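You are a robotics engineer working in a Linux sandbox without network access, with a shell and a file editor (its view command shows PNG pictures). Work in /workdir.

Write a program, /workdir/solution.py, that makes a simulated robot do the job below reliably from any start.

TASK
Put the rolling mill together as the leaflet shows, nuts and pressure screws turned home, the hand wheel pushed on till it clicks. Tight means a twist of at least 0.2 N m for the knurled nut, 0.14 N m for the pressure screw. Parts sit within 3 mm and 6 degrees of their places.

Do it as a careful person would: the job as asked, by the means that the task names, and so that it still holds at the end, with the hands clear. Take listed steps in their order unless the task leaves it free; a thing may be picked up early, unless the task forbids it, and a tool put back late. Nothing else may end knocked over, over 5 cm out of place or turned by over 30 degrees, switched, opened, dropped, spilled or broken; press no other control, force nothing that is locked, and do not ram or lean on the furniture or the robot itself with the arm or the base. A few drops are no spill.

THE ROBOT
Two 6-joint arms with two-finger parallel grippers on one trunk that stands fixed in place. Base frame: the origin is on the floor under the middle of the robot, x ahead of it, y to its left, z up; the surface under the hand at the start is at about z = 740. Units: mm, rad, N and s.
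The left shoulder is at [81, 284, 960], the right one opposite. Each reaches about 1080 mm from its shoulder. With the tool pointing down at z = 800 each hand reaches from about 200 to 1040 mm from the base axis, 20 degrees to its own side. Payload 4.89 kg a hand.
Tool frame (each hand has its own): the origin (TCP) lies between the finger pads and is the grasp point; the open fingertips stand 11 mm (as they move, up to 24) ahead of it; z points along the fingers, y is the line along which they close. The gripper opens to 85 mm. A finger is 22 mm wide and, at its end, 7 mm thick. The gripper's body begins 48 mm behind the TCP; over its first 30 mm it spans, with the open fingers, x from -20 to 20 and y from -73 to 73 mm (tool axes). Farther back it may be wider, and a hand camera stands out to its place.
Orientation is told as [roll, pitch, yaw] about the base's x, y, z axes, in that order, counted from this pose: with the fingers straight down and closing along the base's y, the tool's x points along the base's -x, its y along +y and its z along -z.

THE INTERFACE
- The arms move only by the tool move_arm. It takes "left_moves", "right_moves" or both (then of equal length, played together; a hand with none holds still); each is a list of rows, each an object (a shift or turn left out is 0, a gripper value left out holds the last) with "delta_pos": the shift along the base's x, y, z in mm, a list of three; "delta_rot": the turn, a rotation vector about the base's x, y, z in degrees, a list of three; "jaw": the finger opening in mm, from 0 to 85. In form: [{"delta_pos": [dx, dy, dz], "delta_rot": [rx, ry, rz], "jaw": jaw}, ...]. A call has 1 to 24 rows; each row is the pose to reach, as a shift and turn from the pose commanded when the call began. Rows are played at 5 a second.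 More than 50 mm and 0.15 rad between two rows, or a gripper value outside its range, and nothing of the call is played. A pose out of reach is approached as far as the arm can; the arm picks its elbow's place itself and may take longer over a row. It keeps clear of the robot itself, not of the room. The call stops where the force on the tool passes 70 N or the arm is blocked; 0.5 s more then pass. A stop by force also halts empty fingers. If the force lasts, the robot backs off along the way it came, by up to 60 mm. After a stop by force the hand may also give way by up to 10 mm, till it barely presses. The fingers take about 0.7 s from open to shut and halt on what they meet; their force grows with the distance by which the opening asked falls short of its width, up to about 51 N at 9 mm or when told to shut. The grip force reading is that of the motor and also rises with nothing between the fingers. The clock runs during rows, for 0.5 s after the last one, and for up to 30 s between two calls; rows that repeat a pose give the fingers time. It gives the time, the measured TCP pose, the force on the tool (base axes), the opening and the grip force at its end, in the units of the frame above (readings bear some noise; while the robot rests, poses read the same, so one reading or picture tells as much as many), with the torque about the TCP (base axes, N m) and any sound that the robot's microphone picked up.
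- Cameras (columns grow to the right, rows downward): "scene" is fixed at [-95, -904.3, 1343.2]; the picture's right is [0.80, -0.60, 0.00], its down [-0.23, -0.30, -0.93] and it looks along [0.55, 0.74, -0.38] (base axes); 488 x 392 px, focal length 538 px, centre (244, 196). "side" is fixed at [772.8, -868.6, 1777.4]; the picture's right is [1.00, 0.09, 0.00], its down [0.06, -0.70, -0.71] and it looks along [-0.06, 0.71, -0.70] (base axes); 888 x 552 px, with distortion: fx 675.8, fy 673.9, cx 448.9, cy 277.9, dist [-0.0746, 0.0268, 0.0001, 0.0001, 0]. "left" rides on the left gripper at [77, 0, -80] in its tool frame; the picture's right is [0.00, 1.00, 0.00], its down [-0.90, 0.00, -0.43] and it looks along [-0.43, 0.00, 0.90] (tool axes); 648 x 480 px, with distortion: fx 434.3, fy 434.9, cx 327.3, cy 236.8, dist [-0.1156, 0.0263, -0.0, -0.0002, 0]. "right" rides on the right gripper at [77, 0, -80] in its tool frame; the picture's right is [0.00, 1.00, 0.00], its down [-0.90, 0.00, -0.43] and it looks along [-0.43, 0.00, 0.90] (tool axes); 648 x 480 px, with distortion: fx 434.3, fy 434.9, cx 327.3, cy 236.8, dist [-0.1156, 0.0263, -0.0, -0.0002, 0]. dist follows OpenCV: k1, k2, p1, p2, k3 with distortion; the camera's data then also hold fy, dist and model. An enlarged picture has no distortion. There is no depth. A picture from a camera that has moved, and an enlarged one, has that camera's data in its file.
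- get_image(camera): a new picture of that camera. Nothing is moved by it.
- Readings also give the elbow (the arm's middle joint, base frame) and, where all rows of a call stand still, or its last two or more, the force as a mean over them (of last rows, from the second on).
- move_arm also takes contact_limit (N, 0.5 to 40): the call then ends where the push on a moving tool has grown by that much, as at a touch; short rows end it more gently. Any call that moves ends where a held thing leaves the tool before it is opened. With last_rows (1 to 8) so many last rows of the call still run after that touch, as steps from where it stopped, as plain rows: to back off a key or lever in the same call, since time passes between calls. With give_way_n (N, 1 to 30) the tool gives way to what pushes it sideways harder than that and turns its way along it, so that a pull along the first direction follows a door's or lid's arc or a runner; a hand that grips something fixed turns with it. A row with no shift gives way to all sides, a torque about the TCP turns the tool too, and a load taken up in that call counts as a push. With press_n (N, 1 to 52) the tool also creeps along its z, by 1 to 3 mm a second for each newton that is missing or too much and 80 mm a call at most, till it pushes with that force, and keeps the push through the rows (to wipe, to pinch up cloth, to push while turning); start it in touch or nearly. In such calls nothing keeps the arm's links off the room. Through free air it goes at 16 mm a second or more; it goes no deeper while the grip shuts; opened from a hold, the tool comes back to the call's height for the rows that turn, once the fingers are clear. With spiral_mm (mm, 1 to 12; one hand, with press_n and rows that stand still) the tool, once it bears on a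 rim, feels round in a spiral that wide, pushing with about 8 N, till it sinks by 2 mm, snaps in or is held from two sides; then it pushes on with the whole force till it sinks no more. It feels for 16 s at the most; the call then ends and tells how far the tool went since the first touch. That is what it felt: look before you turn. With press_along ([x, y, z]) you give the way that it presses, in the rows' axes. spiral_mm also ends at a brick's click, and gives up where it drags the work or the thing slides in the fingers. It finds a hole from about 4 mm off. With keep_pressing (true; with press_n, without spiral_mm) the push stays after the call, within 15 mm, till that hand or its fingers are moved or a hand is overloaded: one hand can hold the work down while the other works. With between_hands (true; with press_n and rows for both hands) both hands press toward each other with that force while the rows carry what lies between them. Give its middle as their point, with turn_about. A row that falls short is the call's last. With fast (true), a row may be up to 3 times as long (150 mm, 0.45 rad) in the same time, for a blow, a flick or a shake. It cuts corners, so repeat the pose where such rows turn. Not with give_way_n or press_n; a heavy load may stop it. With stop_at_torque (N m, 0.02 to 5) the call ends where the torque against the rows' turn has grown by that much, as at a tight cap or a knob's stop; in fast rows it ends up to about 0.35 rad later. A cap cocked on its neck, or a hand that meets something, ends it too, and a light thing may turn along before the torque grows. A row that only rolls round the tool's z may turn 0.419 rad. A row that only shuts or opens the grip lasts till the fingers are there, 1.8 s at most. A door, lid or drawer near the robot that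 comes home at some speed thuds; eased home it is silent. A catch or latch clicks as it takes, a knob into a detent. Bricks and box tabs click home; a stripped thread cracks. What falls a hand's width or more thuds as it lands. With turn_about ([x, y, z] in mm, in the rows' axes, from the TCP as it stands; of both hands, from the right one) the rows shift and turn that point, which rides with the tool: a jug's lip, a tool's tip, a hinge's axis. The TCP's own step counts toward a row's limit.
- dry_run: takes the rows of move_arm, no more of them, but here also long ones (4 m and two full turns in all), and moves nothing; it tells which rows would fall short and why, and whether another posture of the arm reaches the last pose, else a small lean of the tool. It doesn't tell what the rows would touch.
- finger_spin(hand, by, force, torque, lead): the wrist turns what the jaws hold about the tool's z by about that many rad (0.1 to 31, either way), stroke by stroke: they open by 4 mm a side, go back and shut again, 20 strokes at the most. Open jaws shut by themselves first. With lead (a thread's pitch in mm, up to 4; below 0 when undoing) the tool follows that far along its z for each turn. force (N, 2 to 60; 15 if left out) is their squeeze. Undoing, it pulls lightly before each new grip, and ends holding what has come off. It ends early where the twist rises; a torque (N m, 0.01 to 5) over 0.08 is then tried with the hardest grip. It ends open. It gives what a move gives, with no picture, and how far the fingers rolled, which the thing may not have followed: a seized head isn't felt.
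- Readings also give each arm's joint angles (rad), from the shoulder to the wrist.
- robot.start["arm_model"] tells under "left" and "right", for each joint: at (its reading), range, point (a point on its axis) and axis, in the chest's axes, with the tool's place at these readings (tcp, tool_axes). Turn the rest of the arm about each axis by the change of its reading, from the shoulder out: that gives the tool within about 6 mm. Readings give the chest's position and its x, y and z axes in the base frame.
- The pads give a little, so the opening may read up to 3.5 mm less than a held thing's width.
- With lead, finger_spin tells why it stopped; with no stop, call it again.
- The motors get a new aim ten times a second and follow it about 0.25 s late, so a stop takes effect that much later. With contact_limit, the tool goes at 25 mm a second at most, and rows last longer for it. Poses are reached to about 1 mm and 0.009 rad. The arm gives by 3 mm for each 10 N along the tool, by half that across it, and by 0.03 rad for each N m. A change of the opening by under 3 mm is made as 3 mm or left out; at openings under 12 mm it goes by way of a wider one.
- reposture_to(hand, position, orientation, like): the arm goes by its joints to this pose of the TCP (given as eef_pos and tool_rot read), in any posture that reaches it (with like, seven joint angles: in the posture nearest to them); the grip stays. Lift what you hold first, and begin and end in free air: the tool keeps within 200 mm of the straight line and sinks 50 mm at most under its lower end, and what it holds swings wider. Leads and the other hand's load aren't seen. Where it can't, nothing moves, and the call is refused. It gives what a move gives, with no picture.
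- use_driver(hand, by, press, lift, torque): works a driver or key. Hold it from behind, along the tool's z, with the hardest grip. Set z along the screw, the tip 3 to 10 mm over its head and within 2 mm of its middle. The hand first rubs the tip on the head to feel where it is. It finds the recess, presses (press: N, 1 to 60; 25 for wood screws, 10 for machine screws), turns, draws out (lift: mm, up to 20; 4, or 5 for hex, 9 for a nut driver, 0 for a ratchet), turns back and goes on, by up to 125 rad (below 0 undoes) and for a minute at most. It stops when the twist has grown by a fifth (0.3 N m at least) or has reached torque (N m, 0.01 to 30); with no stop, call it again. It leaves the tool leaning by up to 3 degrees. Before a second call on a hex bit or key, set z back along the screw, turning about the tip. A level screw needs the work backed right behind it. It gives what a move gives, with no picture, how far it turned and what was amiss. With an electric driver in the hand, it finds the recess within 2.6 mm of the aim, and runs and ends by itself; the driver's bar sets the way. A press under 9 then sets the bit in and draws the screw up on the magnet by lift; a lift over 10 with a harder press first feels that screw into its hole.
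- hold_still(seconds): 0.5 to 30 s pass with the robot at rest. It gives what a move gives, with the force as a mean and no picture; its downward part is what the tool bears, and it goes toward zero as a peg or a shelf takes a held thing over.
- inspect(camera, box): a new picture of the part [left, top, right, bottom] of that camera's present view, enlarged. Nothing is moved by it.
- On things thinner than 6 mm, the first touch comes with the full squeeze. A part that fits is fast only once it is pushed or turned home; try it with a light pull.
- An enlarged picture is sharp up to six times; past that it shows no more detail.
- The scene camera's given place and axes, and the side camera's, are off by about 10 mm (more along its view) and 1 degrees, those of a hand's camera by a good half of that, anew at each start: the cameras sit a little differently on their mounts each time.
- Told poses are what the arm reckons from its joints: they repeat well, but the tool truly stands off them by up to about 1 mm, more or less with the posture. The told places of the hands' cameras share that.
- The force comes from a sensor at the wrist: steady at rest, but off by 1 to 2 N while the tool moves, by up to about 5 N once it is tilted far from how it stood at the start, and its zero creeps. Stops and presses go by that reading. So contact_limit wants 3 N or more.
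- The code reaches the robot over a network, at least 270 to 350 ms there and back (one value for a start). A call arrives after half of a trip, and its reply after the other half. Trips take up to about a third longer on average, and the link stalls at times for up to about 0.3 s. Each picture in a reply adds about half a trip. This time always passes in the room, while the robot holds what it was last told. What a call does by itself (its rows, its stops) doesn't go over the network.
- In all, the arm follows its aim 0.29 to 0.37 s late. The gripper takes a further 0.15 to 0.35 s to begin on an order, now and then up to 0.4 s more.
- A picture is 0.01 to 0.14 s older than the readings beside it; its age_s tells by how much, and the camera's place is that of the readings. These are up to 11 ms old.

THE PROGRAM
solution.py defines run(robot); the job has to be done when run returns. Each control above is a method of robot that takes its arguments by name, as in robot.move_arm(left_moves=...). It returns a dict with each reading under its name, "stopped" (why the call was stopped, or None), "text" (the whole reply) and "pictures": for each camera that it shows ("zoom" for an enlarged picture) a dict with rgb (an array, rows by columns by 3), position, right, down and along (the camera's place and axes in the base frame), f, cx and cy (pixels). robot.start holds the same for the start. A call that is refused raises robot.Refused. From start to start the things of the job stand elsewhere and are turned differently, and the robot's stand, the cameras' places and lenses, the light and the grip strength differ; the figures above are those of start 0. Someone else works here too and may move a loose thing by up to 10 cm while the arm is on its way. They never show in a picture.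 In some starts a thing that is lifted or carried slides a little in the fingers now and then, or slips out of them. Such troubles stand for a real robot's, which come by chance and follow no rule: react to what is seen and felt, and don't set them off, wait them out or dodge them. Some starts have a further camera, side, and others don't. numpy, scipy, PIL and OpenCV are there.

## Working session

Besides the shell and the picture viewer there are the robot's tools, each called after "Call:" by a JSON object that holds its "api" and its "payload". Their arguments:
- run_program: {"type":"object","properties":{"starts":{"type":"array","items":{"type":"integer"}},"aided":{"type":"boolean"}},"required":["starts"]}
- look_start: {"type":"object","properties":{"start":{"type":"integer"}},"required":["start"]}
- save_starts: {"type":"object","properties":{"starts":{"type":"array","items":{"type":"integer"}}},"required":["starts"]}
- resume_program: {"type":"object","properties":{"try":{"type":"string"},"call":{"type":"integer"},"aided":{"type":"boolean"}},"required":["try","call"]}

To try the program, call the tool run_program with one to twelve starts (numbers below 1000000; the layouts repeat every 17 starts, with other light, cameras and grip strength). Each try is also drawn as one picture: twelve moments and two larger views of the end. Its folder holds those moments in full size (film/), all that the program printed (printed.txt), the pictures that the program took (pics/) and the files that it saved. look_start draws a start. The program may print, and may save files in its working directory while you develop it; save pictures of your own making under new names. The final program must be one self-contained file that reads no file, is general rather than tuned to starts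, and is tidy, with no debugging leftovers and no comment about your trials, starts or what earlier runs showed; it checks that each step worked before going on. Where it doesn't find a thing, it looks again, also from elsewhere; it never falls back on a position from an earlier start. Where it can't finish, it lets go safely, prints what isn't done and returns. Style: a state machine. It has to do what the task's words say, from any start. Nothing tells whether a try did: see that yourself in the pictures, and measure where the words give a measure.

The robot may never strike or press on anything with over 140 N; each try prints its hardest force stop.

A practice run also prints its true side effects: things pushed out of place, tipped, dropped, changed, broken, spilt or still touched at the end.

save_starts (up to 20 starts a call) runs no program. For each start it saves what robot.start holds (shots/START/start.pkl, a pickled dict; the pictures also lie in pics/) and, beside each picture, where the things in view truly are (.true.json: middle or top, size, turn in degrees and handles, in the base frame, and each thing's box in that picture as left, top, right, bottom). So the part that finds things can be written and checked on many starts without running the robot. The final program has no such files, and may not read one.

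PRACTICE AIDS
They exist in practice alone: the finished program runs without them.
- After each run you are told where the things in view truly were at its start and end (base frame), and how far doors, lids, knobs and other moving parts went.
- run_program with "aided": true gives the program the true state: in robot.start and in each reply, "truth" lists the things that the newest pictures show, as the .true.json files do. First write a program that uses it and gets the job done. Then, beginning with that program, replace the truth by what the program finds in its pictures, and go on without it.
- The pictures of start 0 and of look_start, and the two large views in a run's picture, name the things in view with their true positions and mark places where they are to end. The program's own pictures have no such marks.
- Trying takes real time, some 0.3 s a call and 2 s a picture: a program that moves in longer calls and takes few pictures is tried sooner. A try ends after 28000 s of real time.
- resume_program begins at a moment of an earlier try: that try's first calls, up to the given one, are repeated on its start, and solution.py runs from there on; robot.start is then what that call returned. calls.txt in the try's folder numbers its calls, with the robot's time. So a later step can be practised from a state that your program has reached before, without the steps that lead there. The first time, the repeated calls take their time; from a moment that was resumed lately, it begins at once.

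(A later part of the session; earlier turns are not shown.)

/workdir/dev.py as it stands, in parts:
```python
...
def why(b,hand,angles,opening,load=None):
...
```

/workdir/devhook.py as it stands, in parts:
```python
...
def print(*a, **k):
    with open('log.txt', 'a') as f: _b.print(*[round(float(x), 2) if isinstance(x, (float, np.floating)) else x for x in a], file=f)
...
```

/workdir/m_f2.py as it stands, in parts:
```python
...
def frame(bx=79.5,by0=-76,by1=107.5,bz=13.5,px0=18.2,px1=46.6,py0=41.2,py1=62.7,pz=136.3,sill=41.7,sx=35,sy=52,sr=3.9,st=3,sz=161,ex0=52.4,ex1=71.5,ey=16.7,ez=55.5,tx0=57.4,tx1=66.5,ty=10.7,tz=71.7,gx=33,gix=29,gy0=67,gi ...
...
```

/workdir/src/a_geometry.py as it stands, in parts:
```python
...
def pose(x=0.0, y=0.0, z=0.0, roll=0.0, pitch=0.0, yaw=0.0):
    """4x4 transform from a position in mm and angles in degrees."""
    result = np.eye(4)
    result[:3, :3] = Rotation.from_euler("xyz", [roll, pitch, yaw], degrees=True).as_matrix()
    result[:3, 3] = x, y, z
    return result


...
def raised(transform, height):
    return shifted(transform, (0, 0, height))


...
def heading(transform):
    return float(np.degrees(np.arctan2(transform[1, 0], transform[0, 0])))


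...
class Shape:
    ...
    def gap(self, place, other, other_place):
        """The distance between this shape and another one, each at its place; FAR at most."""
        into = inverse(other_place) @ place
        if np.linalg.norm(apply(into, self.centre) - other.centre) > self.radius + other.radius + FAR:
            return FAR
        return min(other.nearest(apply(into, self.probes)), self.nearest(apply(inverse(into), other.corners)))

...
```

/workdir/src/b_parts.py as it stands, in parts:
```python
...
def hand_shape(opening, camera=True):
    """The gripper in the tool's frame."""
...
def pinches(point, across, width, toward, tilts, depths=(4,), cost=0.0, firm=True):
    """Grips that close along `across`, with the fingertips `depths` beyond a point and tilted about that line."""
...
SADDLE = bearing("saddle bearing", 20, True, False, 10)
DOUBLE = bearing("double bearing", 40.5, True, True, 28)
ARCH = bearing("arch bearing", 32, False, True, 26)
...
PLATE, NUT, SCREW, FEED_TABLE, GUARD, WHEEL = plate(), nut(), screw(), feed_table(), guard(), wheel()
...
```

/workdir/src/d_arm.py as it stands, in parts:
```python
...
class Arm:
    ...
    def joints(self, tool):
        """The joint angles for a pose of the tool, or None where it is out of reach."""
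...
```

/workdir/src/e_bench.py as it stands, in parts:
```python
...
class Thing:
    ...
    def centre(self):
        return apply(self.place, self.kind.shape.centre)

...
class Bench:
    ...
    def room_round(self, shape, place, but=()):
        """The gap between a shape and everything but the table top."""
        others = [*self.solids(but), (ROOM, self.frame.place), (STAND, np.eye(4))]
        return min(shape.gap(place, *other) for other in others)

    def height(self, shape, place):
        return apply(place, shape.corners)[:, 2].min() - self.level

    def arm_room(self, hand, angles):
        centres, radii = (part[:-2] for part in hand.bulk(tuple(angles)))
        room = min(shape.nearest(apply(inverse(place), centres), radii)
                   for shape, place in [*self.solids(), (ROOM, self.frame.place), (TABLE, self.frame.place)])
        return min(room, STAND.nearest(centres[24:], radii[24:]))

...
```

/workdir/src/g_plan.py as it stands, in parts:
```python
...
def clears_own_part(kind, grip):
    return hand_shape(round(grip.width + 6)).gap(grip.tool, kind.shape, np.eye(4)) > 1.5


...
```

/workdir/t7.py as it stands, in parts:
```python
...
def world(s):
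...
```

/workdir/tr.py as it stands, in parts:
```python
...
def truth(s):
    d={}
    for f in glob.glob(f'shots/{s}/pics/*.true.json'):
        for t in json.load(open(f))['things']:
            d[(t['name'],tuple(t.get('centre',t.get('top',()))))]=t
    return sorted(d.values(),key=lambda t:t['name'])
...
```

```bash
cd /workdir && export OMP_NUM_THREADS=1 OPENBLAS_NUM_THREADS=1 && cat > t8.py <<'EOF'
from t7 import *
b=world(4); th=[t for t in b.things if t.kind is PLATE]; print(b.frame.place[:3,3],[(t.centre,heading(t.place)) for t in th])
p=max(th,key=lambda t:t.centre[1])
print([(t.kind.name,t.centre.round()) for t in b.things if np.linalg.norm(t.centre-p.centre)<150])
b.things.remove(p); h=b.hands[0]
for x in (0,20,-20):
 for t in (-50,-40,-30,-20,-10,0,10,20,30,40,50):
  row=[]
  for lean in (0,5,10,15,20):
   for g in pinches((x,0,7),Y,24,-Z,(t,),(3,)):
    T=p.place@pose(x,0,7,roll=lean)@pose(-x,0,-7)@g.tool; w=[]
    for q in (T,T@pose(z=-60),raised(T,40)):
        a=h.joints(q); w.append(('reach',-99) if a is None else why(b,h,a,36))
    m=min(w,key=lambda q:q[1]); row.append(f'{m[0]}{"" if m[1]==-99 else m[1]}')
  print(x,t,' '.join(row))
EOF
python3 t8.py
```

```text
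[750.  50. 740.] [(array([733., 424., 746.]), 147.0), (array([575., 523., 746.]), 23.000000000000004)]
[('bridge plate', array([575., 523., 746.])), ('double bearing', array([550., 430., 760.]))]
0 -50 arm-room-47.9 reach arm-room-37.0 reach arm-room-31.0 reach arm-room-19.5 reach hand-h-10.7 hand-h-10.7
0 -40 arm-room-39.2 reach arm-room-29.8 reach arm-room-18.8 reach arm-room-7.8 reach hand-h-9.6 reach
0 -30 arm-room-40.2 reach arm-room-31.3 reach arm-room-24.9 reach arm-room-15.4 reach hand-h-8.3 reach
0 -20 arm-room-68.7 reach arm-room-58.4 reach arm-room-48.5 reach arm-room-44.0 reach arm-room-31.1 reach
0 -10 arm-room-54.0 reach arm-room-49.2 reach arm-room-40.2 reach arm-room-27.2 reach arm-room-14.1 reach
0 0 arm-room-57.7 reach arm-room-43.5 reach arm-room-29.1 reach arm-room-14.7 reach hand-h-3.4 reach
0 10 arm-room-81.1 reach arm-room-63.0 reach arm-room-47.6 reach arm-room-33.0 reach arm-room-18.5 arm-room-18.5
0 20 arm-room-105.0 reach arm-room-86.9 reach arm-room-68.9 reach arm-room-53.4 arm-room-53.4 arm-room-39.2 arm-room-39.2
0 30 arm-room-116.6 reach arm-room-111.3 reach arm-room-94.1 reach arm-room-77.0 arm-room-77.0 arm-room-62.0 arm-room-62.0
0 40 arm-room-116.6 reach arm-room-115.8 reach arm-room-116.3 reach arm-room-104.2 arm-room-104.2 arm-room-89.1 arm-room-89.1
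0 50 arm-room-115.3 reach arm-room-117.4 reach arm-room-112.5 reach arm-room-114.4 arm-room-114.4 arm-room-117.2 arm-room-117.2
20 -50 arm-room-51.1 reach arm-room-40.5 reach arm-room-30.1 reach arm-room-22.6 reach arm-room-12.0 arm-room-12.0
20 -40 arm-room-44.7 reach arm-room-34.1 reach arm-room-23.5 reach arm-room-12.8 reach hand-h-9.6 reach
20 -30 arm-room-47.7 reach arm-room-36.8 reach arm-room-28.0 reach arm-room-20.4 reach hand-h-8.3 reach
20 -20 arm-room-68.6 reach arm-room-66.2 reach arm-room-50.7 reach arm-room-34.7 reach arm-room-20.4 reach
20 -10 arm-room-48.6 reach arm-room-37.2 reach arm-room-25.4 reach arm-room-18.4 reach arm-room-11.9 reach
20 0 arm-room-65.9 reach arm-room-51.4 reach arm-room-36.8 reach arm-room-22.1 reach arm-room-7.5 reach
20 10 arm-room-89.2 reach arm-room-70.8 reach arm-room-55.3 reach arm-room-40.5 reach arm-room-25.8 arm-room-25.8
20 20 arm-room-113.0 reach arm-room-94.8 reach arm-room-76.5 reach arm-room-60.9 reach arm-room-46.6 arm-room-46.6
20 30 arm-room-117.2 reach arm-room-116.9 reach arm-room-101.8 reach arm-room-84.6 arm-room-84.6 arm-room-69.5 arm-room-69.5
20 40 arm-room-117.5 reach arm-room-113.8 reach arm-room-117.6 reach arm-room-111.9 arm-room-111.9 arm-room-96.6 arm-room-96.6
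20 50 arm-room-116.2 reach arm-room-111.8 reach arm-room-117.2 reach arm-room-118.0 arm-room-118.0 arm-room-117.0 arm-room-117.0
-20 -50 arm-room-45.0 reach arm-room-34.7 reach arm-room-28.6 reach arm-room-16.5 reach hand-h-10.7 hand-h-10.7
-20 -40 arm-room-35.8 reach arm-room-25.8 reach arm-room-14.5 reach hand-h-7.8 reach hand-h-9.6 reach
-20 -30 arm-room-34.0 reach arm-room-27.7 reach arm-room-21.9 reach arm-room-9.5 reach hand-h-8.3 reach
-20 -20 arm-room-64.5 reach arm-room-51.0 reach arm-room-48.5 reach arm-room-36.7 reach arm-room-24.1 reach
-20 -10 arm-room-58.1 reach arm-room-59.0 reach arm-room-45.3 reach arm-room-31.6 reach arm-room-18.2 reach
-20 0 arm-room-49.6 reach arm-room-35.6 reach arm-room-24.1 reach arm-room-11.9 reach arm-room-4.0 reach
-20 10 arm-room-73.1 reach arm-room-55.2 reach arm-room-40.0 reach arm-room-25.5 reach arm-room-11.2 arm-room-11.2
-20 20 arm-room-97.0 reach arm-room-79.1 reach arm-room-61.2 reach arm-room-45.8 arm-room-45.8 arm-room-31.8 arm-room-31.8
-20 30 arm-room-115.4 reach arm-room-103.5 reach arm-room-86.4 reach arm-room-69.5 arm-room-69.5 arm-room-54.5 arm-room-54.5
-20 40 arm-room-113.5 reach arm-room-115.3 reach arm-room-112.0 reach arm-room-96.6 arm-room-96.6 arm-room-81.5 arm-room-81.5
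-20 50 arm-room-113.1 reach arm-room-115.6 reach arm-room-117.4 reach arm-room-113.9 arm-room-113.9 arm-room-111.1 arm-room-111.1
```

```bash
cd /workdir && ls shots/4 pics | head -40; cat tr.py; python3 -c "
from tr import truth
for s in range(17):
    t=truth(s)
    lr=[x for x in t if x['name']=='long roller'][0]['centre']; fx,fy=round((lr[0]-7)/50)*50,round((lr[1]+290)/50)*50
    print(s,fx,fy,[(x['name'][:4],round(x['centre'][0]-fx),round(x['centre'][1]-fy),round(x['yaw'])) for x in t if x['centre'][1]-fy>400])
"
```

```text
pics:

shots/4:
pics
start.pkl
import json,glob,pickle
def truth(s):
    d={}
    for f in glob.glob(f'shots/{s}/pics/*.true.json'):
        for t in json.load(open(f))['things']:
            d[(t['name'],tuple(t.get('centre',t.get('top',()))))]=t
    return sorted(d.values(),key=lambda t:t['name'])
if __name__=='__main__':
    for s in range(17):
        st=pickle.load(open(f'shots/{s}/start.pkl','rb'))
        print(s,st['left_eef_pos'],st['right_eef_pos'],st['chest position'],list(st['pictures']))
        print('   ','; '.join(f"{t['name'][:8]} {[int(v) for v in t['centre']]} {int(t['yaw'])}" for t in truth(s)))
0 700 50 []
1 850 100 [('brid', -169, 467, -7)]
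2 800 100 [('brid', -6, 466, -109)]
3 550 100 [('brid', 77, 473, -83), ('brid', -77, 428, -37)]
4 750 50 [('brid', -175, 473, -67)]
5 500 50 []
6 600 50 [('brid', 1, 407, -61)]
7 750 100 [('brid', 32, 475, 125)]
8 800 50 [('brid', -26, 448, -29), ('doub', -176, 432, 75)]
9 850 100 [('brid', -46, 453, 121), ('doub', -211, 479, -20)]
10 550 100 [('brid', -49, 487, 160), ('brid', -164, 405, -122), ('doub', 27, 443, -19)]
11 800 50 []
12 600 50 [('brid', 1, 450, 170)]
13 750 100 [('brid', -63, 440, -46)]
14 550 100 [('gear', -29, 415, 26)]
15 750 100 [('brid', -159, 405, -155), ('brid', 27, 463, -17)]
16 800 150 [('gear', 184, 425, 112)]
```

```bash
cd /workdir && export OMP_NUM_THREADS=1 OPENBLAS_NUM_THREADS=1 && cat > t8.py <<'EOF'
from t7 import *
b=world(4); th=[t for t in b.things if t.kind is PLATE]
p=max(th,key=lambda t:t.centre[1])
b.things=[t for t in b.things if t.kind not in (DOUBLE,SADDLE,ARCH) and t is not p]
print(b.hands[1].limits, b.hands[1].base)
for h in b.hands:
 for skew in (0,15,28,40,50):
  for t in (-50,-40,-30,-20,-10,0,10,20,30,40,50):
   row=[]
   for depth in (3,1,-1):
    best=None
    for g in pinches((0,0,7),Y,24,-Z,(t,),(depth,)):
     T=p.place@pose(yaw=skew)@g.tool; w=[]
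     sl=np.radians(skew); op=min(85,round(24/np.cos(sl)+22*np.tan(sl)+14))
     w.append(('own',round(hand_shape(op).gap(T,PLATE.shape,p.place),1)))
     for q in (T,T@pose(z=-60),raised(T,40)):
        a=h.joints(q); w.append(('reach',-99) if a is None else why(b,h,a,op))
     m=min(w,key=lambda q:q[1]); best=m if best is None or m[1]>best[1] else best
    row.append(f'{best[0]}{"" if best[1]==-99 else best[1]}')
   if set(row)!={'reach'}: print(h.side,skew,t,' '.join(row))
EOF
python3 t8.py
```

```text
[[-2.91  2.91]
 [-1.6   1.89]
 [ 0.09  2.8 ]
 [-1.09  4.7 ]
 [ 0.5   2.64]
 [-2.99  2.99]] [  59.9 -420.1  959.8]
left 0 -50 arm-room-47.9 arm-room-47.4 arm-room-46.9
left 0 -40 arm-room-39.2 arm-room-38.6 arm-room-38.0
left 0 -30 arm-room-40.2 arm-room-39.6 arm-room-39.1
left 0 -20 arm-room-68.7 arm-room-68.5 arm-room-66.6
left 0 -10 arm-room-54.0 arm-room-54.3 arm-room-54.1
left 0 0 arm-room-57.7 arm-room-57.7 arm-room-57.7
left 0 10 arm-room-81.1 arm-room-81.3 arm-room-81.4
left 15 -50 arm-room-11.8 arm-room-11.0 arm-room-10.2
left 15 -40 arm-room-13.0 arm-room-12.2 arm-room-11.4
left 15 -30 arm-room-30.7 arm-room-32.4 arm-room-33.7
left 15 -20 arm-room-58.5 arm-room-58.1 arm-room-57.8
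left 15 -10 arm-room-47.6 arm-room-45.9 arm-room-46.1
left 15 0 arm-room-57.7 arm-room-57.7 arm-room-57.7
left 15 10 arm-room-89.7 arm-room-89.9 arm-room-90.1
left 15 20 arm-room-113.3 arm-room-112.9 arm-room-112.5
left 28 -50 hand-h-1.0 hand-h0.3 own0.6
left 28 -40 hand-h0.4 hand-h1.9 own2.2
left 28 -30 arm-room-23.4 arm-room-25.1 arm-room-26.9
left 28 -20 arm-room-56.3 arm-room-57.0 arm-room-57.3
left 28 -10 arm-room-46.5 arm-room-44.7 arm-room-42.8
left 28 0 arm-room-57.7 arm-room-57.7 arm-room-57.7
left 28 10 arm-room-95.3 arm-room-95.5 arm-room-95.7
left 28 20 arm-room-115.9 arm-room-116.1 arm-room-116.6
left 28 30 arm-room-117.4 arm-room-116.7 arm-room-116.9
left 28 40 arm-room-116.9 arm-room-117.6 arm-room-118.0
left 28 50 arm-room-117.8 arm-room-117.3 arm-room-117.2
left 40 -50 own-0.5 own-1.1 own-0.9
left 40 -40 own1.1 own0.5 own0.9
left 40 -30 arm-room-27.7 arm-room-27.1 arm-room-26.4
left 40 -20 arm-room-40.8 arm-room-40.4 arm-room-39.9
left 40 -10 arm-room-42.9 arm-room-43.0 arm-room-41.1
left 40 0 arm-room-57.7 arm-room-57.7 arm-room-57.7
left 40 10 arm-room-98.5 arm-room-98.8 arm-room
left 40 20 arm-room-114.7 arm-room-114.2 arm-room-113.7
left 40 30 arm-room-117.8 arm-room-117.5 arm-room-116.9
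left 40 40 arm-room-117.8 arm-room-117.1 arm-room-115.9
left 40 50 arm-room-117.2 arm-room-115.9 arm-room-114.6
left 50 -50 own-1.6 own-2.3 own-1.8
left 50 -40 own-0.4 own-0.4 own0.2
left 50 -30 arm-room-22.4 arm-room-21.7 arm-room-21.0
left 50 -20 arm-room-24.6 arm-room-24.6 arm-room-24.7
left 50 -10 arm-room-35.7 arm-room-36.0 arm-room-36.3
left 50 0 arm-room-57.7 arm-room-57.7 arm-room-57.7
left 50 10 arm-room-99.8 arm-room-100.1 arm-room-100.3
left 50 20 arm-room-112.0 arm-room-111.5 arm-room-111.0
left 50 30 arm-room-117.8 arm-room-117.8 arm-room-117.9
left 50 40 arm-room-115.8 arm-room-114.7 arm-room-115.9
left 50 50 arm-room-116.4 arm-room-116.3 arm-room-117.8
right 28 -50 hand-h-3.7 hand-h-2.5 hand-h-1.2
right 40 -50 hand-h-3.7 hand-h-2.5 hand-h-1.2
right 50 -50 arm-gear guard-17.3 arm-gear guard-17.5 arm-gear guard-16.2
```

```bash
cd /workdir && export OMP_NUM_THREADS=1 OPENBLAS_NUM_THREADS=1 && cat > t8.py <<'EOF'
from t7 import *
b=world(4); th=[t for t in b.things if t.kind is PLATE]
p=max(th,key=lambda t:t.centre[1])
b.things=[t for t in b.things if t.kind not in (DOUBLE,SADDLE,ARCH) and t is not p]
h=b.hands[0]
for skew in (20,24,28,32,36,40):
  for t in (-55,-50,-45,-40,-35):
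   row=[]
   for depth in (1,-1,-3):
    best=None
    for g in pinches((0,0,7),Y,24,-Z,(t,),(depth,)):
     T=p.place@pose(yaw=skew)@g.tool; w=[]
     sl=np.radians(skew); op=min(85,round(24/np.cos(sl)+22*np.tan(sl)+14))
     A=[h.joints(q) for q in (T,T@pose(z=-60),raised(T,40))]
     if any(a is None for a in A): continue
     row.append(f'[own{hand_shape(op).gap(T,PLATE.shape,p.place):.1f} h{b.height(hand_shape(24),T):.1f} arm{min(b.arm_room(h,a) for a in A):.0f} r{b.room_round(hand_shape(op),T):.0f} c{int(clears_own_part(PLATE,g))}]')
   print(h.side,skew,t,' '.join(row))
EOF
python3 t8.py
```

```text
left 20 -55 [own1.4 h-14.9 arm5 r30 c1] [own1.4 h-2.6 arm5 r30 c1] [own1.6 h-13.7 arm6 r30 c1] [own1.6 h-1.4 arm6 r30 c1] [own1.1 h-12.6 arm7 r30 c1] [own1.1 h-0.3 arm7 r30 c1]
left 20 -50 [own2.4 h-2.5 arm2 r30 c1] [own2.4 h-2.1 arm2 r30 c1] [own2.0 h-1.2 arm3 r30 c1] [own2.0 h-0.8 arm3 r30 c1] [own2.1 h0.1 arm4 r30 c1] [own2.1 h0.5 arm4 r30 c1]
left 20 -45 [own2.8 h-1.5 arm0 r30 c1] [own2.8 h-1.5 arm0 r30 c1] [own2.8 h-0.1 arm1 r30 c1] [own2.8 h-0.1 arm1 r30 c1] [own3.1 h1.3 arm2 r30 c1] [own3.1 h1.3 arm2 r30 c1]
left 20 -40 [own3.5 h-0.8 arm-4 r30 c1] [own3.5 h-0.8 arm-4 r30 c1] [own3.8 h0.7 arm-3 r30 c1] [own3.8 h0.7 arm-3 r30 c1] [own3.3 h2.2 arm-2 r30 c1] [own3.3 h2.2 arm-2 r30 c1]
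left 20 -35 [own4.2 h-0.1 arm-12 r30 c1] [own4.2 h-0.1 arm-12 r30 c1] [own4.0 h1.5 arm-14 r30 c1] [own4.0 h1.5 arm-14 r30 c1] [own4.2 h3.1 arm-15 r30 c1] [own4.2 h3.1 arm-15 r30 c1]
left 24 -55 [own0.6 h-14.9 arm14 r30 c1] [own0.6 h-2.6 arm14 r30 c1] [own0.2 h-13.7 arm15 r30 c1] [own0.2 h-1.4 arm15 r30 c1] [own0.5 h-12.6 arm16 r30 c1] [own0.5 h-0.3 arm16 r30 c1]
left 24 -50 [own1.0 h-2.5 arm12 r30 c1] [own1.0 h-2.1 arm12 r30 c1] [own1.3 h-1.2 arm13 r30 c1] [own1.3 h-0.8 arm13 r30 c1] [own1.5 h0.1 arm14 r30 c1] [own1.5 h0.5 arm14 r30 c1]
left 24 -45 [own2.1 h-1.5 arm8 r30 c1] [own2.1 h-1.5 arm8 r30 c1] [own2.2 h-0.1 arm9 r30 c1] [own2.2 h-0.1 arm9 r30 c1] [own1.9 h1.3 arm10 r30 c1] [own1.9 h1.3 arm10 r30 c1]
left 24 -40 [own2.7 h-0.8 arm2 r30 c1] [own2.7 h-0.8 arm2 r30 c1] [own2.7 h0.7 arm3 r30 c1] [own2.7 h0.7 arm3 r30 c1] [own3.0 h2.2 arm3 r30 c1] [own3.0 h2.2 arm3 r30 c1]
left 24 -35 [own3.4 h-0.1 arm-11 r30 c1] [own3.4 h-0.1 arm-11 r30 c1] [own3.5 h1.5 arm-10 r30 c1] [own3.5 h1.5 arm-10 r30 c1] [own3.2 h3.1 arm-9 r30 c1] [own3.2 h3.1 arm-9 r30 c1]
left 28 -55 [own-0.4 h-14.9 arm25 r30 c1] [own-0.4 h-2.6 arm25 r30 c1] [own0.0 h-13.7 arm26 r30 c1] [own0.0 h-1.4 arm26 r30 c1] [own-0.4 h-12.6 arm27 r30 c1] [own-0.4 h-0.3 arm27 r30 c1]
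left 28 -50 [own1.0 h-2.5 arm21 r30 c1] [own1.0 h-2.1 arm21 r30 c1] [own0.6 h-1.2 arm22 r30 c1] [own0.6 h-0.8 arm22 r30 c1] [own0.6 h0.1 arm23 r30 c1] [own0.6 h0.5 arm23 r30 c1]
left 28 -45 [own1.2 h-1.5 arm16 r30 c1] [own1.2 h-1.5 arm16 r30 c1] [own1.5 h-0.1 arm17 r30 c1] [own1.5 h-0.1 arm17 r30 c1] [own1.9 h1.3 arm17 r30 c1] [own1.9 h1.3 arm17 r30 c1]
left 28 -40 [own2.4 h-0.8 arm7 r30 c1] [own2.4 h-0.8 arm7 r30 c1] [own2.2 h0.7 arm8 r30 c1] [own2.2 h0.7 arm8 r30 c1] [own2.1 h2.2 arm9 r30 c1] [own2.1 h2.2 arm9 r30 c1]
left 28 -35 [own2.7 h-0.1 arm-6 r30 c1] [own2.7 h-0.1 arm-6 r30 c1] [own3.0 h1.5 arm-8 r30 c1] [own3.0 h1.5 arm-8 r30 c1] [own3.1 h3.1 arm-10 r30 c1] [own3.1 h3.1 arm-10 r30 c1]
left 32 -55 [own-0.5 h-14.9 arm30 r30 c1] [own-0.5 h-2.6 arm30 r30 c1] [own-1.1 h-13.7 arm30 r30 c1] [own-1.1 h-1.4 arm30 r30 c1] [own-0.8 h-12.6 arm30 r30 c1] [own-0.8 h-0.3 arm30 r30 c1]
left 32 -50 [own-0.3 h-2.5 arm29 r30 c1] [own-0.3 h-2.1 arm29 r30 c1] [own0.2 h-1.2 arm30 r30 c1] [own0.2 h-0.8 arm30 r30 c1] [own0.3 h0.1 arm30 r30 c1] [own0.3 h0.5 arm30 r30 c1]
left 32 -45 [own1.1 h-1.5 arm22 r30 c1] [own1.1 h-1.5 arm22 r30 c1] [own0.9 h-0.1 arm23 r30 c1] [own0.9 h-0.1 arm23 r30 c1] [own0.8 h1.3 arm23 r30 c1] [own0.8 h1.3 arm23 r30 c1]
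left 32 -40 [own1.4 h-0.8 arm11 r30 c1] [own1.4 h-0.8 arm11 r30 c1] [own1.8 h0.7 arm9 r30 c1] [own1.8 h0.7 arm9 r30 c1] [own1.9 h2.2 arm8 r30 c1] [own1.9 h2.2 arm8 r30 c1]
left 32 -35 [own2.7 h-0.1 arm-9 r30 c1] [own2.7 h-0.1 arm-9 r30 c1] [own2.1 h1.5 arm-11 r30 c1] [own2.1 h1.5 arm-11 r30 c1] [own2.4 h3.1 arm-12 r30 c1] [own2.4 h3.1 arm-12 r30 c1]
left 36 -55 [own-1.7 h-14.9 arm30 r30 c1] [own-1.7 h-2.6 arm30 r30 c1] [own-1.2 h-13.7 arm30 r30 c1] [own-1.2 h-1.4 arm30 r30 c1] [own-1.3 h-12.6 arm30 r30 c1] [own-1.3 h-0.3 arm30 r30 c1]
left 36 -50 [own-0.1 h-2.5 arm30 r30 c1] [own-0.1 h-2.1 arm30 r30 c1] [own-0.4 h-1.2 arm30 r30 c1] [own-0.4 h-0.8 arm30 r30 c1] [own-0.5 h0.1 arm30 r30 c1] [own-0.5 h0.5 arm30 r30 c1]
left 36 -45 [own0.1 h-1.5 arm27 r30 c1] [own0.1 h-1.5 arm27 r30 c1] [own0.6 h-0.1 arm27 r30 c1] [own0.6 h-0.1 arm27 r30 c1] [own0.7 h1.3 arm26 r30 c1] [own0.7 h1.3 arm26 r30 c1]
left 36 -40 [own1.6 h-0.8 arm8 r30 c1] [own1.6 h-0.8 arm8 r30 c1] [own1.0 h0.7 arm6 r30 c1] [own1.0 h0.7 arm6 r30 c1] [own1.3 h2.2 arm5 r30 c1] [own1.3 h2.2 arm5 r30 c1]
left 36 -35 [own1.9 h-0.1 arm-12 r30 c1] [own1.9 h-0.1 arm-12 r30 c1] [own2.3 h1.5 arm-13 r30 c1] [own2.3 h1.5 arm-13 r30 c1] [own1.8 h3.1 arm-15 r30 c1] [own1.8 h3.1 arm-15 r30 c1]
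left 40 -55 [own-1.7 h-14.9 arm30 r30 c1] [own-1.7 h-2.6 arm30 r30 c1] [own-1.8 h-13.7 arm30 r30 c1] [own-1.8 h-1.4 arm30 r30 c1] [own-2.1 h-12.6 arm30 r30 c1] [own-2.1 h-0.3 arm30 r30 c1]
left 40 -50 [own-1.1 h-2.5 arm30 r30 c1] [own-1.1 h-2.1 arm30 r30 c1] [own-0.9 h-1.2 arm30 r30 c1] [own-0.9 h-0.8 arm30 r30 c1] [own-0.5 h0.1 arm30 r30 c1] [own-0.5 h0.5 arm30 r30 c1]
left 40 -45 [own0.2 h-1.5 arm25 r30 c1] [own0.2 h-1.5 arm25 r30 c1] [own0.0 h-0.1 arm23 r30 c1] [own0.0 h-0.1 arm23 r30 c1] [own-0.2 h1.3 arm21 r30 c1] [own-0.2 h1.3 arm21 r30 c1]
left 40 -40 [own0.5 h-0.8 arm4 r30 c1] [own0.5 h-0.8 arm4 r30 c1] [own0.9 h0.7 arm2 r30 c1] [own0.9 h0.7 arm2 r30 c1] [own0.9 h2.2 arm1 r30 c1] [own0.9 h2.2 arm1 r30 c1]
left 40 -35 [own1.9 h-0.1 arm-15 r30 c1] [own1.9 h-0.1 arm-15 r30 c1] [own1.2 h1.5 arm-14 r30 c1] [own1.2 h1.5 arm-14 r30 c1] [own1.6 h3.1 arm-13 r30 c1] [own1.6 h3.1 arm-13 r30 c1]
```

```bash
cd /workdir && ls runs; grep -hE "^(hold|== grasp|short|verify|seen)" runs/014*/log.txt runs/015*/log.txt | cut -c1-70 | head -150
```

```text
002_start0
003_start0
004_start0
005_start0
006_start0
007_start0
008_start0
009_start0
010_start1
010_start10
010_start11
010_start14
010_start16
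010_start3
010_start5
010_start9
011_start0
012_start0
013_start0
014_start17
014_start5
015_start5
016_start17
016_start5
017_start5
018_start5
019_start5
seen 0.75 [ 0.46 -0.37 -0.27  0.01 -0.04  0.02]
== grasp step 0 saddle bearing cpu 15
hold 0.77 [-0.75 -0.02  1.23  0.09 -1.21 -0.08]
hold 0.75 [ 0.4  -0.11 -0.33  0.21  0.97 -0.  ]
hold 0.79 [-0.13  0.04  0.12 -0.07 -0.1   0.05]
hold 0.8 [-0.    0.03  0.01 -0.05  0.01 -0.05]
hold 0.79 [-0.01  0.01 -0.   -0.03 -0.   -0.02]
short 12.31
verify 0.76 [-0.3  -1.08  0.3  -0.33  0.03  0.16]
seen 0.8 [ 0.35 -1.   -0.24  0.   -0.02  0.03]
== grasp step 1 saddle bearing cpu 17
hold 0.76 [-0.58 -0.03  0.71  0.03  0.06  0.02]
hold 0.77 [-0.02  0.07  0.05 -0.22 -0.32  0.19]
hold 0.79 [-0.03  0.   -0.08  0.03 -0.36 -0.04]
hold 0.8 [-0.03 -0.01  0.05  0.04  0.02  0.01]
hold 0.8 [-0.02  0.02  0.03  0.    0.01 -0.08]
short 12.32
verify 0.74 [-0.16 -1.22  0.61 -0.19  0.23 -0.07]
seen 0.62 [-1.97  0.48  0.45  0.15  0.01  0.24]
== grasp step 2 long roller cpu 18
hold 0.8 [-0.05 -0.07  0.21  0.01  0.75  0.19]
hold 0.77 [ 0.17  0.07 -0.27  0.01  0.06 -0.02]
hold 0.82 [-0.01  0.01 -0.1   0.02 -0.24 -0.01]
hold 0.83 [0.   0.   0.03 0.02 0.03 0.  ]
hold 0.83 [-0.02  0.   -0.04  0.02 -0.06 -0.01]
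short 0.11
verify 0.68 [-1.29 -0.06  2.34  0.42  0.14 -0.  ]
seen 0.76 [ 0.65  0.08 -0.01  0.09  0.05 -0.53]
== grasp step 3 double bearing cpu 19
hold 0.79 [ 0.14 -0.14  0.52  0.25  0.14 -0.16]
hold 0.78 [-0.04 -0.04  0.03  0.06 -0.06  0.05]
hold 0.77 [ 0.05  0.16 -0.37 -0.19 -0.28 -0.04]
short -0.02
verify 0.71 [-0.65 -0.23  0.95 -0.25 -0.   -0.09]
seen 0.69 [-0.83 -0.86 -0.29 -0.03 -0.02  0.38]
== grasp step 4 double bearing cpu 19
hold 0.84 [ 0.14 -0.12  0.21  0.26 -0.4   0.01]
hold 0.78 [ 0.33  0.12 -0.27 -0.16  0.3   0.06]
hold 0.79 [-0.02 -0.02 -0.04  0.04 -0.09  0.04]
hold 0.79 [-0.06 -0.04 -0.23  0.14 -0.34 -0.11]
short 0.16
verify 0.7 [-0.61  1.13  0.97  1.05 -0.07 -0.08]
seen 0.63 [-2.79  0.75  0.17  0.03 -0.   -0.6 ]
== grasp step 5 short roller cpu 20
hold 0.73 [ 0.84 -0.05 -0.51 -0.02  0.51  0.1 ]
hold 0.74 [ 0.28  0.05 -0.22  0.02  0.25  0.06]
hold 0.83 [-0.14  0.02 -0.    0.01 -0.24 -0.08]
short 1.2
verify 0.71 [-0.08  0.87  0.59  0.08  0.61  0.12]
seen 0.8 [ 0.39  0.16 -0.12  0.04 -0.11 -0.04]
== grasp step 6 arch bearing cpu 21
hold 0.87 [-0.42 -0.04  1.38  0.14 -0.28 -0.18]
hold 0.79 [ 0.2   0.02 -0.59  0.14 -0.21 -0.08]
hold 0.83 [-0.14 -0.1   0.49  0.12  0.2   0.31]
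short -0.31
verify 0.79 [ 0.34 -0.64  0.34 -0.92 -0.13  0.1 ]
seen 0.98 [ 0.58 -0.47 -0.21 -0.   -0.    0.12]
== grasp step 7 arch bearing cpu 24
hold 0.96 [-0.64  0.    0.77  0.03 -0.61 -0.21]
hold 0.97 [-0.3   0.02  0.18  0.07 -0.2   0.02]
hold 0.98 [-0.19  0.02 -0.33  0.02 -0.76 -0.04]
hold 0.99 [ 0.05 -0.   -0.04 -0.01  0.01  0.02]
short 1.27
verify 0.81 [-0.83  0.17  1.14  0.68  0.34 -0.09]
seen 0.78 [-0.42  0.01  0.08  0.01 -0.04 -0.38]
== grasp step 0 saddle bearing cpu 18
hold 0.75 [-0.25 -0.03 -0.06 -0.13 -0.68 -0.06]
hold 0.76 [ 0.18 -0.03 -0.11  0.07  0.32  0.03]
hold 0.75 [-0.02  0.03 -0.05 -0.1  -0.13 -0.02]
short 12.9
verify 0.75 [ 0.21  0.13  0.3  -0.43  0.12  0.31]
seen 0.73 [-0.33  0.2   0.09  0.02 -0.05 -0.21]
== grasp step 1 saddle bearing cpu 19
hold 0.75 [-0.07  0.07 -0.41 -0.13 -0.7  -0.18]
hold 0.79 [ 0.18  0.04 -0.08 -0.13  0.33  0.11]
hold 0.77 [-0.06 -0.04 -0.05  0.1  -0.23  0.04]
short 13.93
verify 0.76 [ 0.1   0.55  0.46 -0.5   0.13  0.16]
seen 0.64 [-2.3   0.98  0.46 -0.21  0.    0.07]
== grasp step 2 long roller cpu 20
hold 0.77 [-0.83  0.01 -0.52  0.03 -0.7  -0.15]
hold 0.65 [ 0.43 -0.01 -0.72 -0.01  1.08  0.15]
hold 0.68 [-0.17 -0.    0.21 -0.03 -0.41  0.09]
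hold 0.8 [-0.15 -0.01 -0.62 -0.07  0.24 -0.14]
hold 0.78 [ 0.    0.01 -0.05 -0.09 -0.11  0.02]
short 0.85
verify 0.62 [ 0.14  1.53  1.83  0.68  0.01 -0.05]
seen 0.77 [-0.4   0.3  -0.05 -0.03 -0.04  0.03]
== grasp step 3 double bearing cpu 21
hold 0.84 [-1.15 -0.17 -0.7   0.38 -0.52  0.17]
hold 0.75 [ 0.11 -0.05 -0.16 -0.    0.09 -0.15]
hold 0.74 [-0.09  0.15  0.09 -0.22 -0.07 -0.01]
short 0.34
verify 0.73 [-0.07  0.98  1.67 -0.14  0.05 -0.15]
seen 0.78 [-0.55  0.09  0.05  0.03  0.03 -0.26]
== grasp step 4 double bearing cpu 22
hold 0.81 [-0.49 -0.   -0.52 -0.07 -0.25 -0.06]
hold 0.74 [ 0.12  0.07 -0.21 -0.14 -0.    0.1 ]
hold 0.72 [-0.18 -0.1   0.19  0.23 -0.04 -0.02]
short 0.46
verify 0.73 [ 0.18 -0.11  0.51  0.65 -0.06 -0.1 ]
seen 0.55 [-3.71  0.57  0.27 -0.08  0.01 -1.  ]
== grasp step 5 short roller cpu 22
hold 0.75 [-1.35 -0.06 -0.79  0.   -1.4  -0.11]
hold 0.74 [-0.24 -0.01  0.    0.02 -0.45  0.17]
hold 0.79 [-0.13  0.01 -0.36  0.03 -0.47 -0.08]
short 1.65
verify 0.62 [ 0.88  0.89  0.27 -0.17 -0.23 -0.05]
seen 0.74 [-0.55  0.23  0.1   0.   -0.07  0.08]
== grasp step 6 arch bearing cpu 23
hold 0.85 [-0.28  0.03 -0.38 -0.01 -0.65  0.02]
hold 0.79 [-0.01 -0.05  0.25  0.03  0.24  0.12]
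hold 0.8 [-0.03  0.   -0.31 -0.04 -0.35  0.13]
hold 0.78 [ 0.04 -0.05  0.09  0.1   0.14  0.01]
hold 0.78 [-0.02 -0.04 -0.09  0.08 -0.09  0.07]
short 2.35
verify 0.77 [ 0.24  0.38  0.81 -0.45 -0.5   0.26]
seen 0.83 [-0.53  0.05  0.24 -0.01 -0.08  0.15]
== grasp step 7 arch bearing cpu 24
hold 0.86 [-0.49 -0.05  0.33  0.15 -0.49 -0.2 ]
hold 0.82 [-0.05  0.06  0.16 -0.13  0.12  0.03]
hold 0.81 [-0.1   0.01 -0.12 -0.   -0.27 -0.  ]
short 0.11
verify 0.8 [-0.14 -0.18  0.59  0.63 -0.05 -0.36]
seen 0.84 [-0.47 -0.35  0.17 -0.01 -0.05 -0.02]
== grasp step 8 bridge plate cpu 25
hold 0.81 [-0.09 -0.05 -0.72  0.09 -0.1   0.07]
seen 0.87 [-0.37 -0.12  0.16 -0.02 -0.07 -0.01]
== grasp step 8 bridge plate cpu 1
hold 0.82 [-0.18 -0.04 -0.21  0.08 -0.41  0.05]
hold 0.83 [ 0.15  0.01 -0.14 -0.02  0.22  0.04]
hold 0.83 [ 0.    0.01  0.    0.01  0.   -0.01]
short -0.05
verify 0.78 [ 0.7  -0.15 -0.56 -0.05 -0.42 -0.1 ]
seen 0.92 [-1.03 -0.43  0.07  0.07 -0.06  0.02]
== grasp step 9 bridge plate cpu 1
hold 0.81 [-0.56  0.04  0.11 -0.06 -0.3  -0.17]
hold 0.78 [-0.06 -0.06 -0.05  0.03 -0.06  0.17]
hold 0.79 [ 0.01 -0.03 -0.02  0.05 -0.01  0.  ]
short -0.19
verify 0.81 [ 0.75  0.28 -0.57 -0.11 -0.64  0.13]
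seen 0.63 [-0.36 -0.84  0.21 -0.01 -0.02 -0.05]
== grasp step 10 knurled nut cpu 2
hold 0.81 [ 0.56  0.02 -1.93  0.03 -1.74 -0.04]
hold 0.79 [-0.15  0.01  0.31  0.07 -0.98 -0.05]
hold 0.77 [-0.17 -0.01  0.13  0.05 -0.19 -0.02]
hold 0.78 [ 0.13 -0.01 -0.1   0.07  0.19 -0.05]
short 8.76
short 2.73 None clock: 509.0
short -0.68 None clock: 576.4
```

```bash
cd /workdir && tail -45 runs/019*/log.txt | cut -c1-330; grep -h TEXT runs/015*/log.txt | head -4 | cut -c1-600
```

```text
error [-0.69  0.05 -0.18 -0.09  0.29  0.08]
  #167 t=340 move_a l1  -> [500.3 -69.3 853.5] F[ 0.6 -0.7 -2.5] w13.9 
  [p004 left]
hold 0.75 [ 0.03 -0.01  0.02  0.03 -0.15  0.  ]
frame 0.58 [-0.43 -0.42 -0.11 -0.05 -0.02 -0.01]
error [ 0.59  0.08 -0.39  0.36  0.17  0.09]
  #169 t=342 move_a l1  -> [501.1 -69.8 852.5] F[ 0.4 -1.2 -2.4] w13.9 
  [p005 left]
hold 0.74 [-0.05 -0.04 -0.04  0.03 -0.13  0.04]
frame 0.57 [-0.5  -0.81 -0.01 -0.03 -0.   -0.01]
error [-0.1   0.28  0.53  0.12 -0.15  0.11]
  #171 t=345 move_a l5 {'contact_limit': np.float64(7.0)} -> [501.4 -46.7 853.5] F[ 0.8 -6.7 -1.5] w13.9 
short 0.31
  #172 t=348 move_a l1 [22.0] -> [501.3 -46.8 853.6] F[ 0.4 -0.8 -0.1] w22.4 
  [p006 left]
  #174 t=350 move_a l2  -> [500.3 -44.8 881. ] F[ 0.2 -0.8  0.1] w22.4 
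  #175 t=352 move_a l5 [85.0] -> [465.3 -21.1 924.8] F[ 0.8 -0.6  0. ] w85.1 
  [p007 left]
frame 0.68 [ 0.16  0.24  0.03 -0.01  0.    0.  ]
verify 0.64 [-0.22 -1.67 -0.1  -0.15 -0.01 -0.12]
left [[  0.     1.     0.   501.38]
 [  0.82  -0.     0.57 -76.88]
 [  0.57  -0.    -0.82 814.14]
 [  0.     0.     0.     1.  ]]
  #177 t=357 move_a l15 [13.0] -> [500.5 -93.7 838.6] F[-0.3 -0.8  0.6] w12.9 
  #178 t=359 move_a l3 {'contact_limit': np.int64(5)} -> [500.3 -76.9 813.6] F[-0.5 -0.6  0.6] w12.9 
  [p008 left]
  #180 t=361 move_a l3 {'contact_limit': np.int64(5)} -> [500.5 -74.8 813.6] F[-0.3 -2.   0.4] w12.9 STOP stopped in row 3 (left hand): the force on the tool changed by as much
  [p009 left]
  #182 t=365 move_a l8 {'press_n': np.int64(12), 'press_along': array([0., 1., 0.])} -> [500.1 -74.5 813.8] F[  0.9 -11.4  -2.1] w12.9 
     TEXT left joints allow a turn about the tool's z of: [2.269, -3.665] torque [-0.13, -0.06, -0.1]
  [p010 left]
  #184 t=368 move_a l8 {'press_n': np.int64(20), 'press_along': array([0., 1., 0.])} -> [500.2 -74.1 814.3] F[  0.3 -19.6  -3.1] w12.9 
     TEXT left joints allow a turn about the tool's z of: [2.269, -3.665] torque [-0.27, -0.03, -0.04]
  [p011 left]
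  #186 t=371 move_a l8 {'press_n': np.int64(35), 'press_along': array([0., 1., 0.])} -> [500.1 -72.9 814.7] F[  2.7 -34.2  -5.7] w12.9  heard: snap
     TEXT left joints allow a turn about the tool's z of: [2.269, -3.665] | heard: snap torque [-0.55, -0.01, -0.08]
  [p012 left]
  #188 t=374 move_a l8 {'press_n': np.int64(50), 'press_along': array([0., 1., 0.])} -> [500.3 -72.4 815.8] F[  2.4 -49.2  -6.2] w13.2 
     TEXT left joints allow a turn about the tool's z of: [2.269, -3.665] torque [-0.86, -0.09, -0.11]
  [p013 left]
  #190 t=377 move_a l6  -> [500.6 -79.9 814.5] F[-0.9 -0.3  0.6] w12.9 
  #191 t=382 move_a l16 [85.0] -> [465.6 -21.2 923.4] F[ 0.7 -1.1  0.3] w85.1 
  [p014 left]
0.73 [-0.05 -0.3   0.11 -0.14  0.05 -0.08]
     TEXT fingers rolled: 18.675 | strokes: 7 torque [0.09, 0.04, 0.0]
     TEXT fingers rolled: 15.708 | strokes: 6 torque [0.07, 0.06, -0.01]
     TEXT fingers rolled: 3.473 | strokes: 4 | stopped: the twist at the wrist rose to the torque asked for torque [0.09, 0.07, 0.0]
     TEXT fingers rolled: 18.85 | strokes: 7 torque [0.05, 0.09, 0.02]
```

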